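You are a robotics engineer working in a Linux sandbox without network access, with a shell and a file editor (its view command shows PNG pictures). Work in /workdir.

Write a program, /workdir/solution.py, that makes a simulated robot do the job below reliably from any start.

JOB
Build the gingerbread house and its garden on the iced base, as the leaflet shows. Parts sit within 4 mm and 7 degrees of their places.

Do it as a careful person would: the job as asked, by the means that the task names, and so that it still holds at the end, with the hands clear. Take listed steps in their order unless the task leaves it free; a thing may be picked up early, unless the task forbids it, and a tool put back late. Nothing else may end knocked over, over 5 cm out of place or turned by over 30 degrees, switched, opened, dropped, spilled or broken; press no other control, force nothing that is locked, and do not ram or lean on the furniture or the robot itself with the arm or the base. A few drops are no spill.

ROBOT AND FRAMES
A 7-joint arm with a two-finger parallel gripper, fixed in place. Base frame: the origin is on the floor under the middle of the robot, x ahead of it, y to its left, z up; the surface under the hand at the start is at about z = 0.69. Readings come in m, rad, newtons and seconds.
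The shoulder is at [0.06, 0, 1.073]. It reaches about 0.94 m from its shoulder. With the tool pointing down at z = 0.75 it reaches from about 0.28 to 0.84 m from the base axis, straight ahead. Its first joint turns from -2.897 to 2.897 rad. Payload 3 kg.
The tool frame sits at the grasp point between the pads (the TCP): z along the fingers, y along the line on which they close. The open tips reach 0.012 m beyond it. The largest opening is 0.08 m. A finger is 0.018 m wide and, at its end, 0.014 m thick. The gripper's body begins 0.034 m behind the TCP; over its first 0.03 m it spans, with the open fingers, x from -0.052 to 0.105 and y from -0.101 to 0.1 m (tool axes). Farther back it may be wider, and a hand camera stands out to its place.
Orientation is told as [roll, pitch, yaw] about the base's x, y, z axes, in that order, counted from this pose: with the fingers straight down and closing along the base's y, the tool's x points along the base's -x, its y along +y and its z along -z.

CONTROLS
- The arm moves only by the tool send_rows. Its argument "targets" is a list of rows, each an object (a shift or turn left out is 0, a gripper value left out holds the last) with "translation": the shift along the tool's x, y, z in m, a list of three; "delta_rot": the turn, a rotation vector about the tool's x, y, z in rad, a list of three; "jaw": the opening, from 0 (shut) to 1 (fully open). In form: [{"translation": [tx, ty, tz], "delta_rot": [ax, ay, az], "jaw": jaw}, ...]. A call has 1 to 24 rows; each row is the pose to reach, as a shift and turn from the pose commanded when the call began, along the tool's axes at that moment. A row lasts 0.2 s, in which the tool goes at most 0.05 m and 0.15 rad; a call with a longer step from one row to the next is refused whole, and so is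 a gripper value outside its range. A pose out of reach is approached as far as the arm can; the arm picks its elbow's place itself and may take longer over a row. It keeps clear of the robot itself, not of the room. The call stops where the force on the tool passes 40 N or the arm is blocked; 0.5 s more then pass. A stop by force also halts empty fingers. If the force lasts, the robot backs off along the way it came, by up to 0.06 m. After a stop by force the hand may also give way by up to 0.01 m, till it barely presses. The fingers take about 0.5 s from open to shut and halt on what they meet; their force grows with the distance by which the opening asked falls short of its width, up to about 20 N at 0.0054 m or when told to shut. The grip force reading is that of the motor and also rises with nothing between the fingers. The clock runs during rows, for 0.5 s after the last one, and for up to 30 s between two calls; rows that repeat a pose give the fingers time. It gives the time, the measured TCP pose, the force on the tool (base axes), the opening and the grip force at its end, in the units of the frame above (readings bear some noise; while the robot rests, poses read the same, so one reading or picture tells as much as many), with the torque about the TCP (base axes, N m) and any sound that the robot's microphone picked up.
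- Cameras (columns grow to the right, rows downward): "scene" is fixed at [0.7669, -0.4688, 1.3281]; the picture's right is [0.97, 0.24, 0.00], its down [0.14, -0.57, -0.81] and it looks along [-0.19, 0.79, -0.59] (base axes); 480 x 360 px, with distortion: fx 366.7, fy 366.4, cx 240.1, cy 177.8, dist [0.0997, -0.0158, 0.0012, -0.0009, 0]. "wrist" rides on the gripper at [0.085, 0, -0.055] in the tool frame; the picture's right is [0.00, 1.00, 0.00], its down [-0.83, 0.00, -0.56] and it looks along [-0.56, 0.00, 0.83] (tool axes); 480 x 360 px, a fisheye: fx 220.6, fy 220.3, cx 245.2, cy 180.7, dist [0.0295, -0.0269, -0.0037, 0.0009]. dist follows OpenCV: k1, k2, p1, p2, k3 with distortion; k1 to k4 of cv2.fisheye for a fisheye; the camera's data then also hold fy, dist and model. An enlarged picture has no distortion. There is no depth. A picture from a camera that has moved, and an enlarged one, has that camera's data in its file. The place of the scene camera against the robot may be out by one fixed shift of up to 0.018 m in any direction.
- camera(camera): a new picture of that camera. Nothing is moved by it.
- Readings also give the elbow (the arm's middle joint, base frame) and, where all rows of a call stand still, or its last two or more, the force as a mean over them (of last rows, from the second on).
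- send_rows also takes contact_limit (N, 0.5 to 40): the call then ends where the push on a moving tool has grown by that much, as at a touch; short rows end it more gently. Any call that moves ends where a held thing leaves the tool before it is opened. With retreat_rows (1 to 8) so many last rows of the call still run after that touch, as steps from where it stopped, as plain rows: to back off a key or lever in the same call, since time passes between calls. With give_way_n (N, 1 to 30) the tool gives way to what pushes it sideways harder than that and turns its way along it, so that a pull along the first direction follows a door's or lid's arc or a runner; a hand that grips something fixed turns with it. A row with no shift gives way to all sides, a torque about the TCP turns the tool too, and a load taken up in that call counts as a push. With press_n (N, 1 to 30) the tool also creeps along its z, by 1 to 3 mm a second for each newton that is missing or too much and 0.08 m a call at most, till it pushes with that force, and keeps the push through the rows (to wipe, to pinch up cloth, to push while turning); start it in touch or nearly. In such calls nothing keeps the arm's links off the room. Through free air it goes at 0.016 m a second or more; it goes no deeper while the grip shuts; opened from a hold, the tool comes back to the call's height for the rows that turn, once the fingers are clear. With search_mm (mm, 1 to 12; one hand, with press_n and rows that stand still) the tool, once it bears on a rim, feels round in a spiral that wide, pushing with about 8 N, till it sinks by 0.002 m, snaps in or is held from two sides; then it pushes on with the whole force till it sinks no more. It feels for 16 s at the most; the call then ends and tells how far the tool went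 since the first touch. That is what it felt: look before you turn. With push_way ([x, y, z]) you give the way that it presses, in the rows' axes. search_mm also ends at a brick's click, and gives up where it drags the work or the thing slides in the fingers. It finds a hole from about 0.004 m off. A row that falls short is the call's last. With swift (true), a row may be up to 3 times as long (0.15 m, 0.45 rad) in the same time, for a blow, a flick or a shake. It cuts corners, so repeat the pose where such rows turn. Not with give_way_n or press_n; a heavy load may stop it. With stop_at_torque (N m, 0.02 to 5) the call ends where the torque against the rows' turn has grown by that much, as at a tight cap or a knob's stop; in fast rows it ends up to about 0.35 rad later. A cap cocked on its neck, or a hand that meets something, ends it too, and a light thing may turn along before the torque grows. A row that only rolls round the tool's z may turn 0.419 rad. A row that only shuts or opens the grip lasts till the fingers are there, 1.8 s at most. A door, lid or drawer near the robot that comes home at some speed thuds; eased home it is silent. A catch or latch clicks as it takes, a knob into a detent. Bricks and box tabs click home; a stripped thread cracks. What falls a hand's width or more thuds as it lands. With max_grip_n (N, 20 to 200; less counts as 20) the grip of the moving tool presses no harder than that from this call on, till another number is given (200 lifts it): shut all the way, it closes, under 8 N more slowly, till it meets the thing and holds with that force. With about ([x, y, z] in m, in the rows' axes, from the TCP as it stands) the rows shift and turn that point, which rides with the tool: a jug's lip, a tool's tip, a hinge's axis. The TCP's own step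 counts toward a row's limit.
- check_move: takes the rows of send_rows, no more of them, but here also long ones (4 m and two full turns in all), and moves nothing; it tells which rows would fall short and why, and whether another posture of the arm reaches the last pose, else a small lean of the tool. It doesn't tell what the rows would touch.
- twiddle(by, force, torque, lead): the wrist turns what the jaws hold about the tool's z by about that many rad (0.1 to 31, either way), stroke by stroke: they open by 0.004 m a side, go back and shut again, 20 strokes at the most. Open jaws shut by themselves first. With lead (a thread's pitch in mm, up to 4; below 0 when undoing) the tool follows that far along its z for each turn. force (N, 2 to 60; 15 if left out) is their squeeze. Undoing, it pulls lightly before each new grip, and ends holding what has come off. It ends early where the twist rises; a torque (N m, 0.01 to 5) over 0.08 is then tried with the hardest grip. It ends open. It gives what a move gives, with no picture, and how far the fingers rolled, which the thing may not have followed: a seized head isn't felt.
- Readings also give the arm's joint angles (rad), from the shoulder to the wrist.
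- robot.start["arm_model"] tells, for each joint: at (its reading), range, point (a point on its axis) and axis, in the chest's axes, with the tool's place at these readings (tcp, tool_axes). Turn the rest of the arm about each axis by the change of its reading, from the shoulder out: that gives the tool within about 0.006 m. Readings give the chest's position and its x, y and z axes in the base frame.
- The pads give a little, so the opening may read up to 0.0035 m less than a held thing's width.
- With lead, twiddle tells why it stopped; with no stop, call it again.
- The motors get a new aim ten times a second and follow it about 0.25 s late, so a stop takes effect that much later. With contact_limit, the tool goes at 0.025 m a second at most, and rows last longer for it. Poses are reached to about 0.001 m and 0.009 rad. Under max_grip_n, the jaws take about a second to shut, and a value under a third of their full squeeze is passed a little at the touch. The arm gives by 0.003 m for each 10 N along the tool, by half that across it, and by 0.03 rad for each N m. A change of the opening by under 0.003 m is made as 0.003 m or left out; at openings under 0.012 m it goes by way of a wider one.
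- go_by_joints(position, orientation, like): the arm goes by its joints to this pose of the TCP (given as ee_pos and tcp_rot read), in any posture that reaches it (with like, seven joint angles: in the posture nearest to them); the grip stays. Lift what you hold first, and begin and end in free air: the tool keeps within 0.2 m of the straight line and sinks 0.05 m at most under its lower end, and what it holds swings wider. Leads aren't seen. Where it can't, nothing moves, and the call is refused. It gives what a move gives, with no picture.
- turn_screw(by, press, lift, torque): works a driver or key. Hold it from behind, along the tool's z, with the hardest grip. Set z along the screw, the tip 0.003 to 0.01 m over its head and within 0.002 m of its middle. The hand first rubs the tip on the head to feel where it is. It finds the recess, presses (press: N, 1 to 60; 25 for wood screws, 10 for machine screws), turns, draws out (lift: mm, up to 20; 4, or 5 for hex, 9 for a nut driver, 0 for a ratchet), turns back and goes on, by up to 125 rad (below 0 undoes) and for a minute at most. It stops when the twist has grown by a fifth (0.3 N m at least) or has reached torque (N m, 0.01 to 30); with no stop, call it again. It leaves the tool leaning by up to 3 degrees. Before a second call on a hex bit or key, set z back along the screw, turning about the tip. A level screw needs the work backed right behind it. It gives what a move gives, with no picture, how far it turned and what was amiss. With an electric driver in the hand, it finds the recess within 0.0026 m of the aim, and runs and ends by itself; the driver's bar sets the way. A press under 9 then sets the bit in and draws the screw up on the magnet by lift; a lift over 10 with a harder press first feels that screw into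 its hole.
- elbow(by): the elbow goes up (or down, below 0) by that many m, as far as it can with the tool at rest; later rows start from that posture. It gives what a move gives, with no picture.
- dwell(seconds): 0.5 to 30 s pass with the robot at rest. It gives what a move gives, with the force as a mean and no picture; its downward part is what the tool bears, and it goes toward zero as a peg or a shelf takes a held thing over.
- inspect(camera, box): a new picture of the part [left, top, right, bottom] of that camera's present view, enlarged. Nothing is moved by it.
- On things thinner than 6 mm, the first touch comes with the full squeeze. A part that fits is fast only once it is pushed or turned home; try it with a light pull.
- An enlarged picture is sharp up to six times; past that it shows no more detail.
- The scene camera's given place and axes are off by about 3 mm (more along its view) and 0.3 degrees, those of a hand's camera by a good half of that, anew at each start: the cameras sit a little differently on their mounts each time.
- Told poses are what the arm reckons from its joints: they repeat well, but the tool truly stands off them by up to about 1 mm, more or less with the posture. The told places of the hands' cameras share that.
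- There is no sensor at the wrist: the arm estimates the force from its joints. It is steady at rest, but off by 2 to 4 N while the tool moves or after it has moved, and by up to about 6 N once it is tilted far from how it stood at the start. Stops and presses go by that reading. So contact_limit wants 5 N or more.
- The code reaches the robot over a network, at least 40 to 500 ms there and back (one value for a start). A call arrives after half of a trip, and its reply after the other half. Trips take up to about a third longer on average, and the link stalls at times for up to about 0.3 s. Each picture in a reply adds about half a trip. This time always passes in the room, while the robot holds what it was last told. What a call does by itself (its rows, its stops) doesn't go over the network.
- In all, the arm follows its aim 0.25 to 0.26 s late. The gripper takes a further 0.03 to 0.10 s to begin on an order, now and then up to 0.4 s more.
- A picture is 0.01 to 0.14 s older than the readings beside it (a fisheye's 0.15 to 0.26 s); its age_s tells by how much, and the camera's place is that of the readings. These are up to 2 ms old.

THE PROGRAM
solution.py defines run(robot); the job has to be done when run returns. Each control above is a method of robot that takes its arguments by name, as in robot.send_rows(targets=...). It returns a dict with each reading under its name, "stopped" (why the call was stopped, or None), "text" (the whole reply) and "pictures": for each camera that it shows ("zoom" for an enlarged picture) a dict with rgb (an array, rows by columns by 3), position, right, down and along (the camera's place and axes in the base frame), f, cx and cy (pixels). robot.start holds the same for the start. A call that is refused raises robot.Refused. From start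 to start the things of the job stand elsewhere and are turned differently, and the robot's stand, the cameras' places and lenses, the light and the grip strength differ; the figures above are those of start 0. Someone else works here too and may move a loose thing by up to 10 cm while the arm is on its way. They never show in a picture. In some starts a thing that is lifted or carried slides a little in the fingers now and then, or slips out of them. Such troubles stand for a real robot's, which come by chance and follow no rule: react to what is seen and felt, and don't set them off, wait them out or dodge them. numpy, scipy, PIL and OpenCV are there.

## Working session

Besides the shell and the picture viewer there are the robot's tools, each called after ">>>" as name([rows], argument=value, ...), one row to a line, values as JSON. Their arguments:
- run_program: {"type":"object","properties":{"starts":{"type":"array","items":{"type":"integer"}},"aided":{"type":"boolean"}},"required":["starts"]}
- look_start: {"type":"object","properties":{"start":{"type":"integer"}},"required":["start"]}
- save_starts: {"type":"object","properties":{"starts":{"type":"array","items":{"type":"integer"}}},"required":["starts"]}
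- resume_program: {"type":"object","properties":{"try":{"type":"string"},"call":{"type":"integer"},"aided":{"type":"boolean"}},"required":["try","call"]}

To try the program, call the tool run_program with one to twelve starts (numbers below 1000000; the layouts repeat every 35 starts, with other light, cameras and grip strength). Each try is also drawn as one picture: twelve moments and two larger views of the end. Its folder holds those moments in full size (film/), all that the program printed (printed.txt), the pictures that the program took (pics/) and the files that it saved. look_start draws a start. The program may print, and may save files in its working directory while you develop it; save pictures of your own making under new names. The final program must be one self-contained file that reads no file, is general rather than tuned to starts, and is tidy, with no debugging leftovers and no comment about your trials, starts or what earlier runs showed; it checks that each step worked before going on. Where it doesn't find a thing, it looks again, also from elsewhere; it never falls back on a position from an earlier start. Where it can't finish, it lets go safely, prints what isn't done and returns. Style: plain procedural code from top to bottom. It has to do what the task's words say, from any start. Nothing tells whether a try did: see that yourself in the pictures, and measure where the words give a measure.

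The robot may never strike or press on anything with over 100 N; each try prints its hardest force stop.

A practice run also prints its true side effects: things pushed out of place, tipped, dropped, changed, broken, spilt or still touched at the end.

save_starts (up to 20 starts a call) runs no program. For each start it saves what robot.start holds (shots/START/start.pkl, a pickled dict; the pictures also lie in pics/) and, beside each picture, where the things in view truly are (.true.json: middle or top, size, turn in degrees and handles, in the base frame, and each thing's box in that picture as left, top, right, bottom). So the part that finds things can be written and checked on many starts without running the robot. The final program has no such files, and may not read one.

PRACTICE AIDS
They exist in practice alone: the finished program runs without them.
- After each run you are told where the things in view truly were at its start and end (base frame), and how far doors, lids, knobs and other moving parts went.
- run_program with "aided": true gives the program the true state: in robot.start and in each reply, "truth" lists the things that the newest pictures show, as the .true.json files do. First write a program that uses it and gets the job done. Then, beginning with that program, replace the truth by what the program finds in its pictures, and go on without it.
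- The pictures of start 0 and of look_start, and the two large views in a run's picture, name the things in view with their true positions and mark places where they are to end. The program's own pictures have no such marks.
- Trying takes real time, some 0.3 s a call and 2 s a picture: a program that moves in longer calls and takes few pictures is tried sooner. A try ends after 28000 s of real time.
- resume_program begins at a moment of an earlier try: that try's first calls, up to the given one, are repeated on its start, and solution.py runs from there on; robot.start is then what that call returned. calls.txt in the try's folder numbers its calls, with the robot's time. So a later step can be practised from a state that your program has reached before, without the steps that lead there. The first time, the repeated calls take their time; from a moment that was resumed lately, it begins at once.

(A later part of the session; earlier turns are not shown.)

```bash
cd /workdir && sed -n 1,560p solution.py
```

```text
"""Builds the gingerbread house and its garden on the iced base, in the leaflet's order.

Lengths are in mm, angles in degrees. A pose is a 4 x 4 matrix in the robot's base frame. A spot is a pose of the
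tool, written as (x, y, z, yaw, tilt, roll). The house frame lies on the icing in the middle of the house, with x to
the right and y to the back.
"""
from functools import cache
from heapq import heapify, heappop, heappush
from itertools import islice, product

import cv2
import numpy as np
from numpy.lib.stride_tricks import sliding_window_view
from numpy.linalg import inv, norm
from scipy.ndimage import map_coordinates
from scipy.optimize import least_squares
from scipy.spatial import KDTree
from scipy.spatial.transform import Rotation

STATE = {}


# ---------------------------------------------------------------- poses

def shift(x, y, z):
    pose = np.eye(4)
    pose[:3, 3] = x, y, z
    return pose


def turn(axes, degrees):
    pose = np.eye(4)
    pose[:3, :3] = Rotation.from_euler(axes, degrees, degrees=True).as_matrix()
    return pose


def nudge(motion):
    """The pose of a small motion, given as a shift in mm and a turn in mrad."""
    pose = shift(*motion[:3])
    pose[:3, :3] = Rotation.from_rotvec(np.asarray(motion[3:6]) / 1000).as_matrix()
    return pose


def apply(pose, points):
    return np.asarray(points) @ pose[:3, :3].T + pose[:3, 3]


def angle_between(one, other):
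    return np.degrees(Rotation.from_matrix(one[:3, :3].T @ other[:3, :3]).magnitude())


def heading(pose):
    return np.degrees(np.arctan2(pose[1, 0], pose[0, 0]))


FINGERS_DOWN = turn('y', 180)
SHOULDER = np.array([60., 0., 1073.])


def bearing(position):
    return np.degrees(np.arctan2(position[1] - SHOULDER[1], position[0] - SHOULDER[0]))


def pose_of(spot):
    return shift(*spot[:3]) @ turn('ZYX', spot[3:]) @ FINGERS_DOWN


def spot_of(pose):
    """The spot of a pose, with its yaw counted so that the last joint gets there without passing its stop."""
    axes, lowest = pose @ FINGERS_DOWN, bearing(pose[:3, 3]) - 135
    tilt, roll = np.degrees(np.arctan2([-axes[2, 0], axes[2, 1]], [np.hypot(*axes[2, 1:3]), axes[2, 2]]))
    return np.array([*pose[:3, 3], lowest + (heading(axes) - lowest) % 360, tilt, roll])


def moved(spot, offset):
    return spot + np.r_[offset, 0, 0, 0]


def at_height(spot, z):
    return np.r_[spot[:2], z, spot[3:]]


# ---------------------------------------------------------------- the kit and the hand

ICING_HEIGHT = 720.
MAT = -18.
PLATE_X, PLATE_Y = (-130, 130), (-135, 65)
SLOTS = [(0, 45, 68.1, 8.2), (0, -45, 68.1, 8.2), (-44, 0, 8.2, 54.1), (44, 0, 8.2, 54.1), (0, -55.5, 22.2, 6.2),
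         (-100, 15, 28.2, 6.2), (100, 15, 28.2, 6.2), (-90, -118, 40.2, 6.2), (90, -118, 40.2, 6.2)]
HOLES = [(-36, -118, 10.4), (36, -118, 10.4), (-95, -65, 18.7), (0, -90, 18.7), (95, -65, 18.7)]


def grid(xs, ys, z):
    return np.stack(np.broadcast_arrays(np.asarray(xs)[None, :], np.asarray(ys)[:, None], z), -1).astype(float)


def shape(half, thickness=None, plane=np.eye(4)):
    """A flat piece of some thickness, or else a round one, from the right half of its outline in the x-z plane.

    It has faces, points all over it, points on its edges with the ways along them, and points within and just
    around its outline.
    """
    outline = np.array(half + [(-x, z) for x, z in half[::-1] if x], np.float32)
    reach = np.abs(outline).max() + 9
    flat = grid(np.arange(-reach, reach, 3), np.arange(-reach, reach, 3), 0).reshape(-1, 3)[:, [0, 2, 1]]
    depth = np.array([cv2.pointPolygonTest(outline, (x, z), True) for x, _, z in flat])
    if thickness:
        loops = [np.insert(outline, 1, y, axis=1) for y in (-thickness / 2, thickness / 2)]
        sides = [flat[depth > 0] + [0, y, 0] for y in (-thickness / 2, thickness / 2)]
    else:
        around = np.arange(24) * np.pi / 12
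        loops, sides = [np.c_[r * np.cos(around), r * np.sin(around), z + 0 * around] for r, z in half], []
    faces = [loops[0], loops[-1]] + [np.array([one[i - 1], one[i], other[i], other[i - 1]])
                                     for one, other in zip(loops, loops[1:]) for i in range(len(one))]
    lines = [np.linspace(face[i - 1], face[i], 2 * int(norm(face[i] - face[i - 1]) / 1.5) + 3)
             for face in faces for i in range(len(face))]
    edges = np.vstack([np.c_[line[1::2], line[2::2] - line[1::2]] for line in lines])
    edges, skin = [points[np.unique((points[:, :3] / cell).round(), axis=0, return_index=True)[1]]
                   for points, cell in ((edges, .7), (np.vstack([*faces, edges[:, :3], *sides]), 2))]
    return {'faces': [apply(plane, face) for face in faces], 'skin': apply(plane, skin),
            'edges': apply(plane, edges[:, :3]), 'along': edges[:, 3:] @ plane[:3, :3].T,
            'within': apply(plane, flat[depth > 1]), 'around': apply(plane, flat[(-8 < depth) & (depth < -2.5)])}


def joined(main, extra):
    """A shape of two pieces, which is recognised by the main one."""
    return dict(main, faces=main['faces'] + extra['faces'], skin=np.vstack([main['skin'], extra['skin']]))


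POST = [(4.75, 0), (4.75, 54), (7.5, 57), (7.5, 67), (5, 70)]
GUMDROP = [(8.1, 0), (8.8, 1), (8.8, 22), (6.5, 27.5), (3, 29.2)]
SHAPES = {
    'gable': shape([(33.5, 0), (33.5, 13), (47.5, 13), (47.5, 50), (62, 57), (66.7, 61.5), (63.7, 64.7), (58, 60.5),
                    (0, 118.5)], 7),
    'wall': shape([(26.5, 0), (26.5, 13), (39.4, 13), (39.4, 67.6)], 7.2),
    'door': shape([(10.9, 0), (10.9, 13), (14, 13), (14, 44), (12.1, 51), (7, 56.1), (0, 58)], 6),
    'fence': shape([(19.8, 0), (19.8, 13), (30, 13), (30, 35.5), (22.5, 43), (15, 35.5), (7.5, 43), (0, 35.5)], 6),
    'tree foot': shape([(13.9, 0), (13.9, 13), (26, 13), (26, 17), (18.3, 34.5), (21.5, 35.3), (13.3, 53), (15.4, 54),
                        (9, 67), (3.6, 67), (3.6, 39)], 6),
    'tree top': shape([(3.6, 26), (3.6, 2), (5.4, 0), (25.8, 0), (25.8, 4), (18.3, 21.5), (21.4, 22.3), (13.2, 39.5),
                       (15.4, 41), (0, 74)], 6),
    'roof panel': joined(shape([(39.5, -58.5), (39.5, 58.5)], 7.2, shift(0, 0, 4) @ turn('x', 90)),
                         shape([(8, 8), (8, 24)], 22)),
    'ridge stick': shape([(5.8, -54), (5.8, 54)], None, shift(0, 0, 8) @ turn('zy', [90, 90])),
    'post': joined(shape(POST[1:]), shape(POST[:2])),
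    'red gumdrop': shape(GUMDROP),
    'yellow gumdrop': shape(GUMDROP),
    'purple gumdrop': shape(GUMDROP),
}
KINDS = list(SHAPES)
SHAPES['lying post'] = shape(POST)
GUMDROPS = ['red gumdrop', 'yellow gumdrop', 'purple gumdrop']
ROUND = GUMDROPS + ['post']
HOLDERS = {'gable': 42, 'wall': 35, 'door': 19, 'fence': 28, 'tree foot': 22, 'tree top': 34, 'post': 14}
FLAT_KINDS = [kind for kind in HOLDERS if kind != 'post']
for held_kind, half_length in HOLDERS.items():
    SHAPES[held_kind + ' holder'] = shape([(half_length, 0), (half_length, 10)], 26)

# Ranges of log(red / green), log(blue / green) and log(brightness), all against the icing.
COLOURS = {
    'gingerbread': ((.31, .85), (-1.3, -.19), (-2, .4)),
    'chocolate': ((.04, .38), (-.26, .1), (-2.6, -.45)),
    'green': ((-2, -.39), (-1.2, -.22), (-2, .4)),
    'red': ((.6, 3), (-.22, .25), (-2, .5)),
    'yellow': ((-.08, .42), (-3, -.62), (-1.8, .6)),
    'purple': ((.08, 1), (.3, 2), (-2, .4)),
    'pink': ((.45, 3), (-.3, .6), (-2, .6)),
    'pale red': ((.18, 3), (-.13, .25), (-.9, .6)),
    'mat': ((-.36, -.12), (-.2, .06), (-1, .3)),
    'pale green': ((-2, -.12), (-1.2, .1), (-1.5, .4)),
    'white': ((-.12, .1), (-.2, .2), (-.6, .8)),
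}
COLOUR_OF = {'gable': 'gingerbread', 'wall': 'gingerbread', 'fence': 'gingerbread', 'roof panel': 'gingerbread',
             'door': 'chocolate', 'tree foot': 'green', 'tree top': 'green', 'post': 'green', 'ridge stick': 'pale red',
             'red gumdrop': 'red', 'yellow gumdrop': 'yellow', 'purple gumdrop': 'purple', 'mat': 'mat',
             'lying post': 'green'}

# The leaflet's steps: each part, its kind and its place in the house frame.
STEPS = [
    ('heart gable', 'gable', shift(0, 45, -13)),
    ('window gable', 'gable', shift(0, -45, -13)),
    ('left wall', 'wall', shift(-44, 0, -13) @ turn('z', 90)),
    ('right wall', 'wall', shift(44, 0, -13) @ turn('z', 90)),
    ('door', 'door', shift(0, -55.5, -13)),
    ('left tree foot', 'tree foot', shift(-100, 15, -13)),
    ('right tree foot', 'tree foot', shift(100, 15, -13)),
    ('left tree top', 'tree top', shift(-100, 15, 0) @ turn('z', 90)),
    ('right tree top', 'tree top', shift(100, 15, 0) @ turn('z', 90)),
    ('left roof panel', 'roof panel', shift(0, 0, 106) @ turn('y', -45) @ shift(-42, 0, 0)),
    ('right roof panel', 'roof panel', shift(0, 0, 106) @ turn('y', 45) @ shift(42, 0, 0)),
    ('ridge stick', 'ridge stick', shift(0, 0, 103.7) @ turn('z', 90)),
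    ('red gumdrop', 'red gumdrop', shift(-95, -65, -13)),
    ('yellow gumdrop', 'yellow gumdrop', shift(0, -90, -13)),
    ('purple gumdrop', 'purple gumdrop', shift(95, -65, -13)),
    ('left post', 'post', shift(-36, -118, -13)),
    ('right post', 'post', shift(36, -118, -13)),
    ('left fence', 'fence', shift(-90, -118, -13)),
    ('right fence', 'fence', shift(90, -118, -13)),
]


def ends(height):
    """The frame in which the fingers close on the top and the bottom of a part."""
    return shift(0, 0, height / 2) @ turn('zy', [90, 90])


# The ways to hold a kind, the best ones first: the width between the pads, the frame in which the fingers close along
# y, the heights of the grasp point in that frame, its offsets toward the side that the hand leans to, and the tilts of
# the hand. Without offsets, the fingers reach as deep as they can when the part is lying down.
FACES, EDGES = np.eye(4), turn('z', 90)
UPRIGHT, CORNER, SLANTED, FLAT = (0, 12, 18, 24, 30, 38, 46), (45, 38, 52), (39, 61, 35, 43, 57), (90, 75, 105, 60, 120)
GRIPS = {
    'gable': [(8, FACES, (92, 96, 100), (0,), UPRIGHT)],
    'wall': [(8, FACES, (54, 57, 60), (0, 8, -8), UPRIGHT), (8, FACES, (54,), (26,), CORNER),
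             (68, ends(67.6), (14,), (), SLANTED), (68, ends(67.6), (0,), (), FLAT)],
    'door': [(28, EDGES, (31, 34, 38), (9, 11), UPRIGHT), (6, FACES, (46,), (9,), CORNER),
             (28, EDGES, (38, 29, 20), (), SLANTED + FLAT), (58, ends(58), (0,), (), FLAT)],
    'fence': [(6, FACES, (31, 34), (0, 8, -8), UPRIGHT), (6, FACES, (32,), (22,), CORNER),
              (60, EDGES, (30, 32), (), SLANTED + FLAT), (43, ends(43), (0,), (), FLAT)],
    'tree foot': [(6, FACES, (42, 45, 48), (0, 5, -5), UPRIGHT), (52, EDGES, (15,), (), (61, 57) + FLAT[:3]),
                  (52, EDGES, (18.3,), (), (39, 43, 35)), (67, ends(67), (0,), (), FLAT)],
    'tree top': [(6, FACES, (57, 60, 63), (0,), UPRIGHT), (52, EDGES, (2,), (), (61, 57) + FLAT[:3]),
                 (52, EDGES, (5.3,), (), (39, 43, 35)), (74, ends(74), (0,), (), FLAT)],
    'roof panel': [(22, FACES, (22.5, 26), (0,), (0, 15)), (16, EDGES, (24,), (0,), (0, 15, 30))],
    'ridge stick': [(12, FACES, (14.5, 16), (0, 12, -12), (0,)), (12, FACES, (16, 18), (0, 24, 40), (0, 20))],
    'post': [(10, FACES, (42,), (0, 3), UPRIGHT), (15, FACES, (60, 63, 66), (0, 3, 6), UPRIGHT),
             (15, FACES, (66,), (), SLANTED), (10, FACES, (36, 40), (), SLANTED + FLAT)],
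    'gumdrop': [(17, FACES, (22, 24, 27), (0, 4), UPRIGHT), (17, FACES, (25, 29), (), SLANTED),
                (17, FACES, (12,), (), FLAT), (17, FACES, (0,), (), (141, 135, 119)), (29, ends(29), (0,), (), FLAT)],
}
# How a kind is put in, as heights above its seat: where it may first meet something, below which it is caught, and
# where it is let go.
IN_SLOT, IN_HOLDER, ON_MAT, ON_FOOT = (13, 8.5, -1), (10, 6, 2), (10, 20, 0), (4, 20, -2)
SEATING = {'gable': IN_SLOT, 'wall': IN_SLOT, 'door': IN_SLOT, 'fence': IN_SLOT, 'tree foot': IN_SLOT,
           'tree top': (54, 23, 16), 'roof panel': (8, 25, 0), 'ridge stick': (8, 25, 4), 'post': IN_SLOT,
           'gumdrop': (13, 10, 7)}
for sweet in GUMDROPS:
    GRIPS[sweet], SEATING[sweet] = GRIPS['gumdrop'], SEATING['gumdrop']
# The offsets, along and across a slot, at which a part that meets the rim is tried again.
FEELING = sorted(((1.1 * (i + j % 2 / 2), j) for i, j in product(range(-3, 3), range(-2, 3))), key=norm)[:19]
BACK_OFF = 35
# Free places near the rim of the icing, where a gumdrop that was picked up lying can be stood up for a new grip.
LEDGES = [(-112, -95), (112, -95), (0, -120)]


@cache
def hand_boxes(gap):
    """The hand as boxes (x, y, z from; x, y, z to) in the tool's frame; the first four are the fingers."""
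    fingers = [(-9, gap / 2, -20, 9, gap / 2 + 15, 12), (-10.5, gap / 2 + 3, -34, 10.5, gap / 2 + 26, -12)]
    fingers += [(x0, -y1, z0, x1, -y0, z1) for x0, y0, z0, x1, y1, z1 in fingers]
    return np.array(fingers + [(-18.5, -101, -50, 18.5, 101, -34), (-23, -101, -75, 23, 101, -50),
                               (-30, -101, -112, 30, 101, -75), (-52, -17, -83, -20, 17, -46),
                               (76, -14, -84, 111, 14, -50), (20, -10, -98, 90, 10, -70),
                               (-50, -50, -260, 50, 50, -112)], float)


def box_corners(box):
    return np.array([(x, y, z) for x in box[0::3] for y in box[1::3] for z in box[2::3]])


def guise(kind, lying):
    """The name under which a kind is recognised: a post by its head, but by its striped stem too when it lies."""
    return 'lying post' if lying and kind == 'post' else kind


def new_part(kind, pose, fallen):
    """A loose part. It keeps a list of the grips that have missed it, and a count of the tries to get it free."""
    return {'kind': kind, 'pose': pose, 'place': None, 'fallen': fallen, 'missed': [], 'tugs': 0}


def faces_of(thing):
    return [apply(thing['pose'], face) for face in SHAPES[thing['kind']]['faces']]


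def skin_of(thing):
    return apply(thing['pose'], SHAPES[thing['kind']]['skin'])


def box_around(thing, margin=5):
    body = SHAPES[thing['kind']]['skin']
    return apply(thing['pose'], box_corners(np.r_[body.min(0) - margin, body.max(0) + margin]))


def astray(part, pose):
    """How far a part's surface is from where it would be in another pose."""
    return KDTree(skin_of(dict(part, pose=pose))).query(skin_of(part))[0].max()


def others_than(part):
    return [other for other in STATE['parts'] if other is not part]


# ---------------------------------------------------------------- moving the arm

def tool():
    reading = STATE['reading']
    return shift(*1000 * np.array(reading['ee_pos'])) @ turn('xyz', np.degrees(reading['tcp_rot'])) @ FINGERS_DOWN


def opening():
    return 1000 * STATE['reading']['width']


def as_rows(poses):
    rows = []
    for pose in poses:
        step = inv(STATE['aim']) @ pose
        rows.append({'translation': (step[:3, 3] / 1000).tolist(),
                     'delta_rot': Rotation.from_matrix(step[:3, :3]).as_rotvec().tolist()})
    return rows


def cut_up(spots, stride, swing):
    """The way through the spots, in steps of at most stride mm and swing degrees."""
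    way = [spots[0]]
    for spot in spots[1:]:
        leg = spot - way[-1]
        count = max(1, int(np.ceil(max(norm(leg[:3]) / stride, norm(leg[3:]) / swing))))
        way += list(np.linspace(way[-1], spot, count + 1)[1:])
    return way[1:]


def go(*spots, stride=44, gap=None, **options):
    """Moves through the spots, with the jaws going to the gap if one is given. False if the tool was stopped.

    Where the arm falls a little short, it is asked to go on from there.
    """
    way, shortfalls = cut_up([spot_of(STATE['aim']), *spots], stride, 7.5), 0
    while way:
        poses = [pose_of(spot) for spot in way[:24]]
        rows = as_rows(poses)
        if gap is not None:
            rows = [dict(row, jaw=min(gap / 80, 1.)) for row in rows]
        STATE['reading'] = STATE['robot'].send_rows(targets=rows, **options)
        misses = [norm(tool()[:3, 3] - pose[:3, 3]) + 3 * angle_between(tool(), pose) for pose in poses]
        if STATE['reading']['stopped'] or misses[-1] > 10 or 'out of reach' in STATE['reading']['text']:
            STATE['aim'], shortfalls = tool(), shortfalls + 1
            if STATE['reading']['stopped'] or min(misses) > 14 or shortfalls > 5:
                return False
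            way = cut_up([spot_of(tool()), *way[np.argmin(misses):]], stride, 7.5)
        else:
            STATE['aim'], way = poses[-1], way[24:]
    return True


def go_up(height, **options):
    return go(moved(spot_of(STATE['aim']), (0, 0, height)), **options)


def set_jaws(gap, rows, **options):
    STATE['reading'] = STATE['robot'].send_rows(targets=[{'jaw': min(gap / 80, 1.)}] * rows, **options)


def reachable(*spots):
    """Asks the robot whether it can pass through the spots from where it stands."""
    way = [spot_of(STATE['aim'])]
    for spot in cut_up([*way, *spots], 600, 80):
        way += [spot] if norm(spot - way[-1]) > 1 else []
    try:
        reply = STATE['robot'].check_move(targets=as_rows([pose_of(spot) for spot in way[1:] or way]))
    except STATE['robot'].Refused:
        return False
    return not reply.get('would fall short')


def posture(spot):
    """With the elbow up: the wrist's distance from the shoulder, and how far the hand is bent down from the forearm.

    The arm is straight at 720 mm and folded up at about 250 mm; the wrist meets its stop at -33 degrees.
    """
    pose = pose_of(spot)
    flange, fingers = apply(pose, [0, 0, -207]) - SHOULDER, pose[:3, 2]
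    across = flange - flange @ fingers * fingers
    wrist = flange - 88 * across / norm(across)
    reach, out = norm(wrist), wrist[:2] / norm(wrist[:2])
    forearm = np.arccos(min(1, (reach ** 2 + 393 ** 2 - 327 ** 2) / (786 * reach))) - np.arcsin(wrist[2] / reach)
    return reach, np.degrees(np.arctan2(-fingers[2], fingers[:2] @ out) - forearm) - 12


def unwind(always=False):
    """Raises the elbow; an arm that has got twisted first goes to a plain posture high above the table."""
    joints = STATE['reading']['joint angles']
    if always or abs(joints[2]) > 1 or abs(joints[4]) > 1.4 or joints[5] < -.1:
        go(at_height(spot_of(STATE['aim']), 1060))
        direction = bearing(tool()[:3, 3])
        position = SHOULDER + apply(turn('z', direction), [420, 0, 0])
        try:
            STATE['reading'] = STATE['robot'].go_by_joints(
                position=(position / 1000).tolist(), orientation=[0, 0, np.radians(direction + 45)],
                like=[np.radians(direction), 0, 0, 2.2, 0, .9, -.8])
            STATE['aim'] = tool()
        except STATE['robot'].Refused:
            go(np.r_[position, spot_of(STATE['aim'])[3:]])
    STATE['reading'] = STATE['robot'].elbow(by=.3)


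# ---------------------------------------------------------------- cameras

def as_view(picture, camera):
    pose = shift(*1000 * np.array(picture['position']))
    pose[:3, :3] = Rotation.from_matrix(np.array([picture['right'], picture['down'], picture['along']]).T).as_matrix()
    return dict(picture, pose=pose, camera=camera, tool=tool(), gap=opening())


def project(view, points):
    """The pixels of points; those behind the camera land far outside the picture."""
    seen = apply(inv(view['pose'] @ STATE['mount'][view['camera']]), points)
    flat = seen[..., :2] / np.maximum(seen[..., 2:], 1e-3)
    radius = norm(flat, axis=-1, keepdims=True) + 1e-9
    if view.get('model') == 'fisheye':
        angle = np.arctan(radius)
        flat = flat / radius * angle * np.polyval([*view['dist'][::-1], 1], angle ** 2)
    elif view.get('dist') is not None:
        flat = flat * np.polyval([view['dist'][1], view['dist'][0], 1], np.minimum(radius, 1) ** 2)
    return flat * [view['f'], view.get('fy', view['f'])] + [view['cx'], view['cy']]


def sample(image, pixels, outside=0.):
    pixels = pixels.clip(-9, 999).astype(np.float32)
    return cv2.remap(image, pixels[..., 0], pixels[..., 1], cv2.INTER_LINEAR, borderValue=outside)


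def photo(camera='wrist'):
    return as_view(STATE['robot'].camera(camera=camera)['pictures'][camera], camera)


def close_up(points):
    """An enlarged picture of the wrist camera that shows the points, or the whole picture if they are out of view."""
    view = as_view(STATE['robot'].start['pictures']['wrist'], 'wrist')
    pixels = project(dict(view, pose=tool() @ STATE['wrist camera']), points)
    middle, half = (pixels.min(0) + pixels.max(0)) / 2, max(40, .55 * np.ptp(pixels, axis=0).max() + 5)
    box = np.r_[middle - half, middle + half].clip(0, [480, 360, 480, 360]).round().astype(int)
    if min(box[2:] - box[:2]) < 30:
        return photo()
    return as_view(STATE['robot'].inspect(camera='wrist', box=box.tolist())['pictures']['zoom'], 'wrist')


def viewpoint(point, yaw, tilt, distance, above=0):
    """The spot from which the wrist camera sees a point at a distance, some degrees above the picture's middle."""
    pose = pose_of([0, 0, 0, yaw, tilt, 0])
    ahead = apply(pose @ STATE['wrist camera'] @ turn('x', above), [0, 0, distance])
    return spot_of(shift(*(point - ahead)) @ pose)


# ---------------------------------------------------------------- the iced base

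def base_rims():
    """Points on the rims of the icing, around its slots, its holes and itself, and the ways onto the icing there."""
    rims = []
    for x, y, length, width, step in [(*slot, 2) for slot in SLOTS] + [(0, -35, 260, 200, 8)]:
        for side in (-1, 1):
            way = side if step == 2 else -side
            rims += [(x + t - length / 2, y + side * width / 2, 0, 0, way, 0) for t in np.arange(2, length - 1.9, step)]
            rims += [(x + side * length / 2, y + t - width / 2, 0, way, 0, 0) for t in np.arange(2, width - 1.9, step)]
    for x, y, diameter in HOLES:
        for a in np.arange(20) * np.pi / 10:
            rims.append((x + diameter / 2 * np.cos(a), y + diameter / 2 * np.sin(a), 0, np.cos(a), np.sin(a), 0))
    return np.array(rims)[:, :3], np.array(rims)[:, 3:]


def on_plate(x, y):
    return (PLATE_X[0] < x) & (x < PLATE_X[1]) & (PLATE_Y[0] < y) & (y < PLATE_Y[1])


def base_corners(house):
    return apply(house, [(x, y, 0) for x in PLATE_X for y in PLATE_Y])


def detail(image):
    return cv2.GaussianBlur(image, (0, 0), .7) - cv2.GaussianBlur(image, (0, 0), 3)


def match_base(view):
    """The best match of the base's pattern in a picture laid flat on the table: its score and house frame."""
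    xs, ys, near = np.arange(-400, 1000, 4.), np.arange(-1000, 1000, 4.), np.arange(-160, 161, 4.)
    flat = detail(sample(view['rgb'].min(2).astype(np.float32), project(view, grid(xs, ys, ICING_HEIGHT)), 100.))
    flat /= np.sqrt(cv2.GaussianBlur(flat ** 2, (0, 0), 15) + 9)
    x, y, _ = np.moveaxis(grid(np.arange(-200., 201), np.arange(-200., 201), 0), -1, 0)
    icing = np.where(on_plate(x, y), 1, .6)
    for a, b, length, width in SLOTS:
        icing[(abs(x - a) < length / 2) & (abs(y - b) < width / 2)] = 0
    for a, b, diameter in HOLES:
        icing[np.hypot(x - a, y - b) < diameter / 2] = 0
    icing = cv2.GaussianBlur(icing.astype(np.float32), (0, 0), 1.5)
    best = (0, None)
    for yaw in range(0, 360, 3):
        pattern = detail(sample(icing, apply(turn('z', -yaw), grid(near, near, 0))[..., :2] + [200, 165], .6))
        _, score, _, (column, row) = cv2.minMaxLoc(cv2.filter2D(flat, -1, pattern / norm(pattern) / 65))
        if score > best[0]:
            best = score, shift(xs[column], ys[row], ICING_HEIGHT) @ turn('z', yaw) @ shift(0, 35, 0)
    return best


def find_edges(image, pixels, outward, reach):
    """Where the image falls off along the outward lines through the pixels, and by how much."""
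    steps = np.arange(-reach - 2.5, reach + 2.51, .5)
    lines = pixels[:, None] + steps[:, None] * outward[:, None]
    profile = map_coordinates(image, [lines[..., 1], lines[..., 0]], order=1, cval=np.nan)
    fall, steps = np.nan_to_num(profile[:, :-10] - profile[:, 10:]), steps[5:-5]
    peak = (fall * (1 - .3 * np.abs(steps) / reach)).argmax(1)
    height = fall[np.arange(len(fall)), peak]
    weight = np.maximum(fall - height[:, None] / 2, 0) * (np.abs(steps - steps[peak, None]) < 4) + 1e-9
    offset = (weight * steps).sum(1) / weight.sum(1)
    return pixels + offset[:, None] * outward, height


def fit_base(view, house, reaches, slack):
    """Fits the house frame to the rims in one picture; also gives how many rim points agree, and how many show."""
    points, outward = base_rims()
    mask = open_view(view).copy()
    for part in STATE['parts']:
        mask &= 1 - cv2.dilate(covered_by(view, part), np.ones((7, 7)))
    shown = sample(mask, project(view, apply(house, points))[None])[0] > 0
    if shown.sum() < 20:
        return house, 0, shown.sum()
    points, outward, values = points[shown], outward[shown], np.zeros(6)
    darkness = -np.log(view['rgb'].min(2) + 60.)

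    def pixels(values, step=0):
        return project(view, apply(house @ nudge(values * slack), points + step))

    def misses(values):
        return np.r_[((pixels(values) - edges) * across).sum(1)[height > .18], values]

    for reach in reaches:
        across = (pixels(values, np.cross(outward, [0, 0, .1])) - pixels(values))[:, ::-1] * [1, -1]
        across *= (np.sign((across * (pixels(values, .1 * outward) - pixels(values))).sum(1))
                   / (norm(across, axis=1) + 1e-9))[:, None]
        edges, height = find_edges(darkness, pixels(values), across, reach)
        values = least_squares(misses, values, loss='soft_l1', f_scale=max(.4, reach / 8)).x
    return house @ nudge(values * slack), (np.abs(misses(values)[:-6]) < 1).sum(), len(points)


def find_base():
    """Finds the base roughly, sweeping the hand over the table if the first pictures do not show it."""
    views = [as_view(picture, camera) for camera, picture in STATE['robot'].start['pictures'].items()]
    start = bearing(tool()[:3, 3])
    for direction in sorted(range(-105, 106, 35), key=lambda direction: abs(direction - start)):
        score, house = max((match_base(view) for view in views), key=lambda match: match[0])
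        if score > .6:
            return house
        go(at_height(spot_of(STATE['aim']), 1080))
        for step in np.linspace(bearing(tool()[:3, 3]), direction, 6)[1:]:
            go(np.r_[apply(turn('z', step), [400, 0, 0]) + SHOULDER, step, 0, 0])
        views = [photo(), photo('scene')]
    return None


def calibrate(house):
    """Looks at the base from several sides, to measure it and the wrist camera's mount. False if that fails."""
    sightings = []
    for swing, tilt, distance in ((0, 10, 300), (-80, 0, 280), (-80, 10, 160), (-30, 35, 230), (40, -10, 300),
                                  (110, 10, 280), (100, 10, 160)):
        middle = apply(house, [0, -35, 0])
        spot = viewpoint(middle, bearing(middle) + swing, tilt, distance, 20)
        if not (reachable(spot) and go(spot, spot, spot, gap=80)):
            continue
        if not sightings:
            house = match_base(photo())[1]
        view = close_up(base_corners(house))
```

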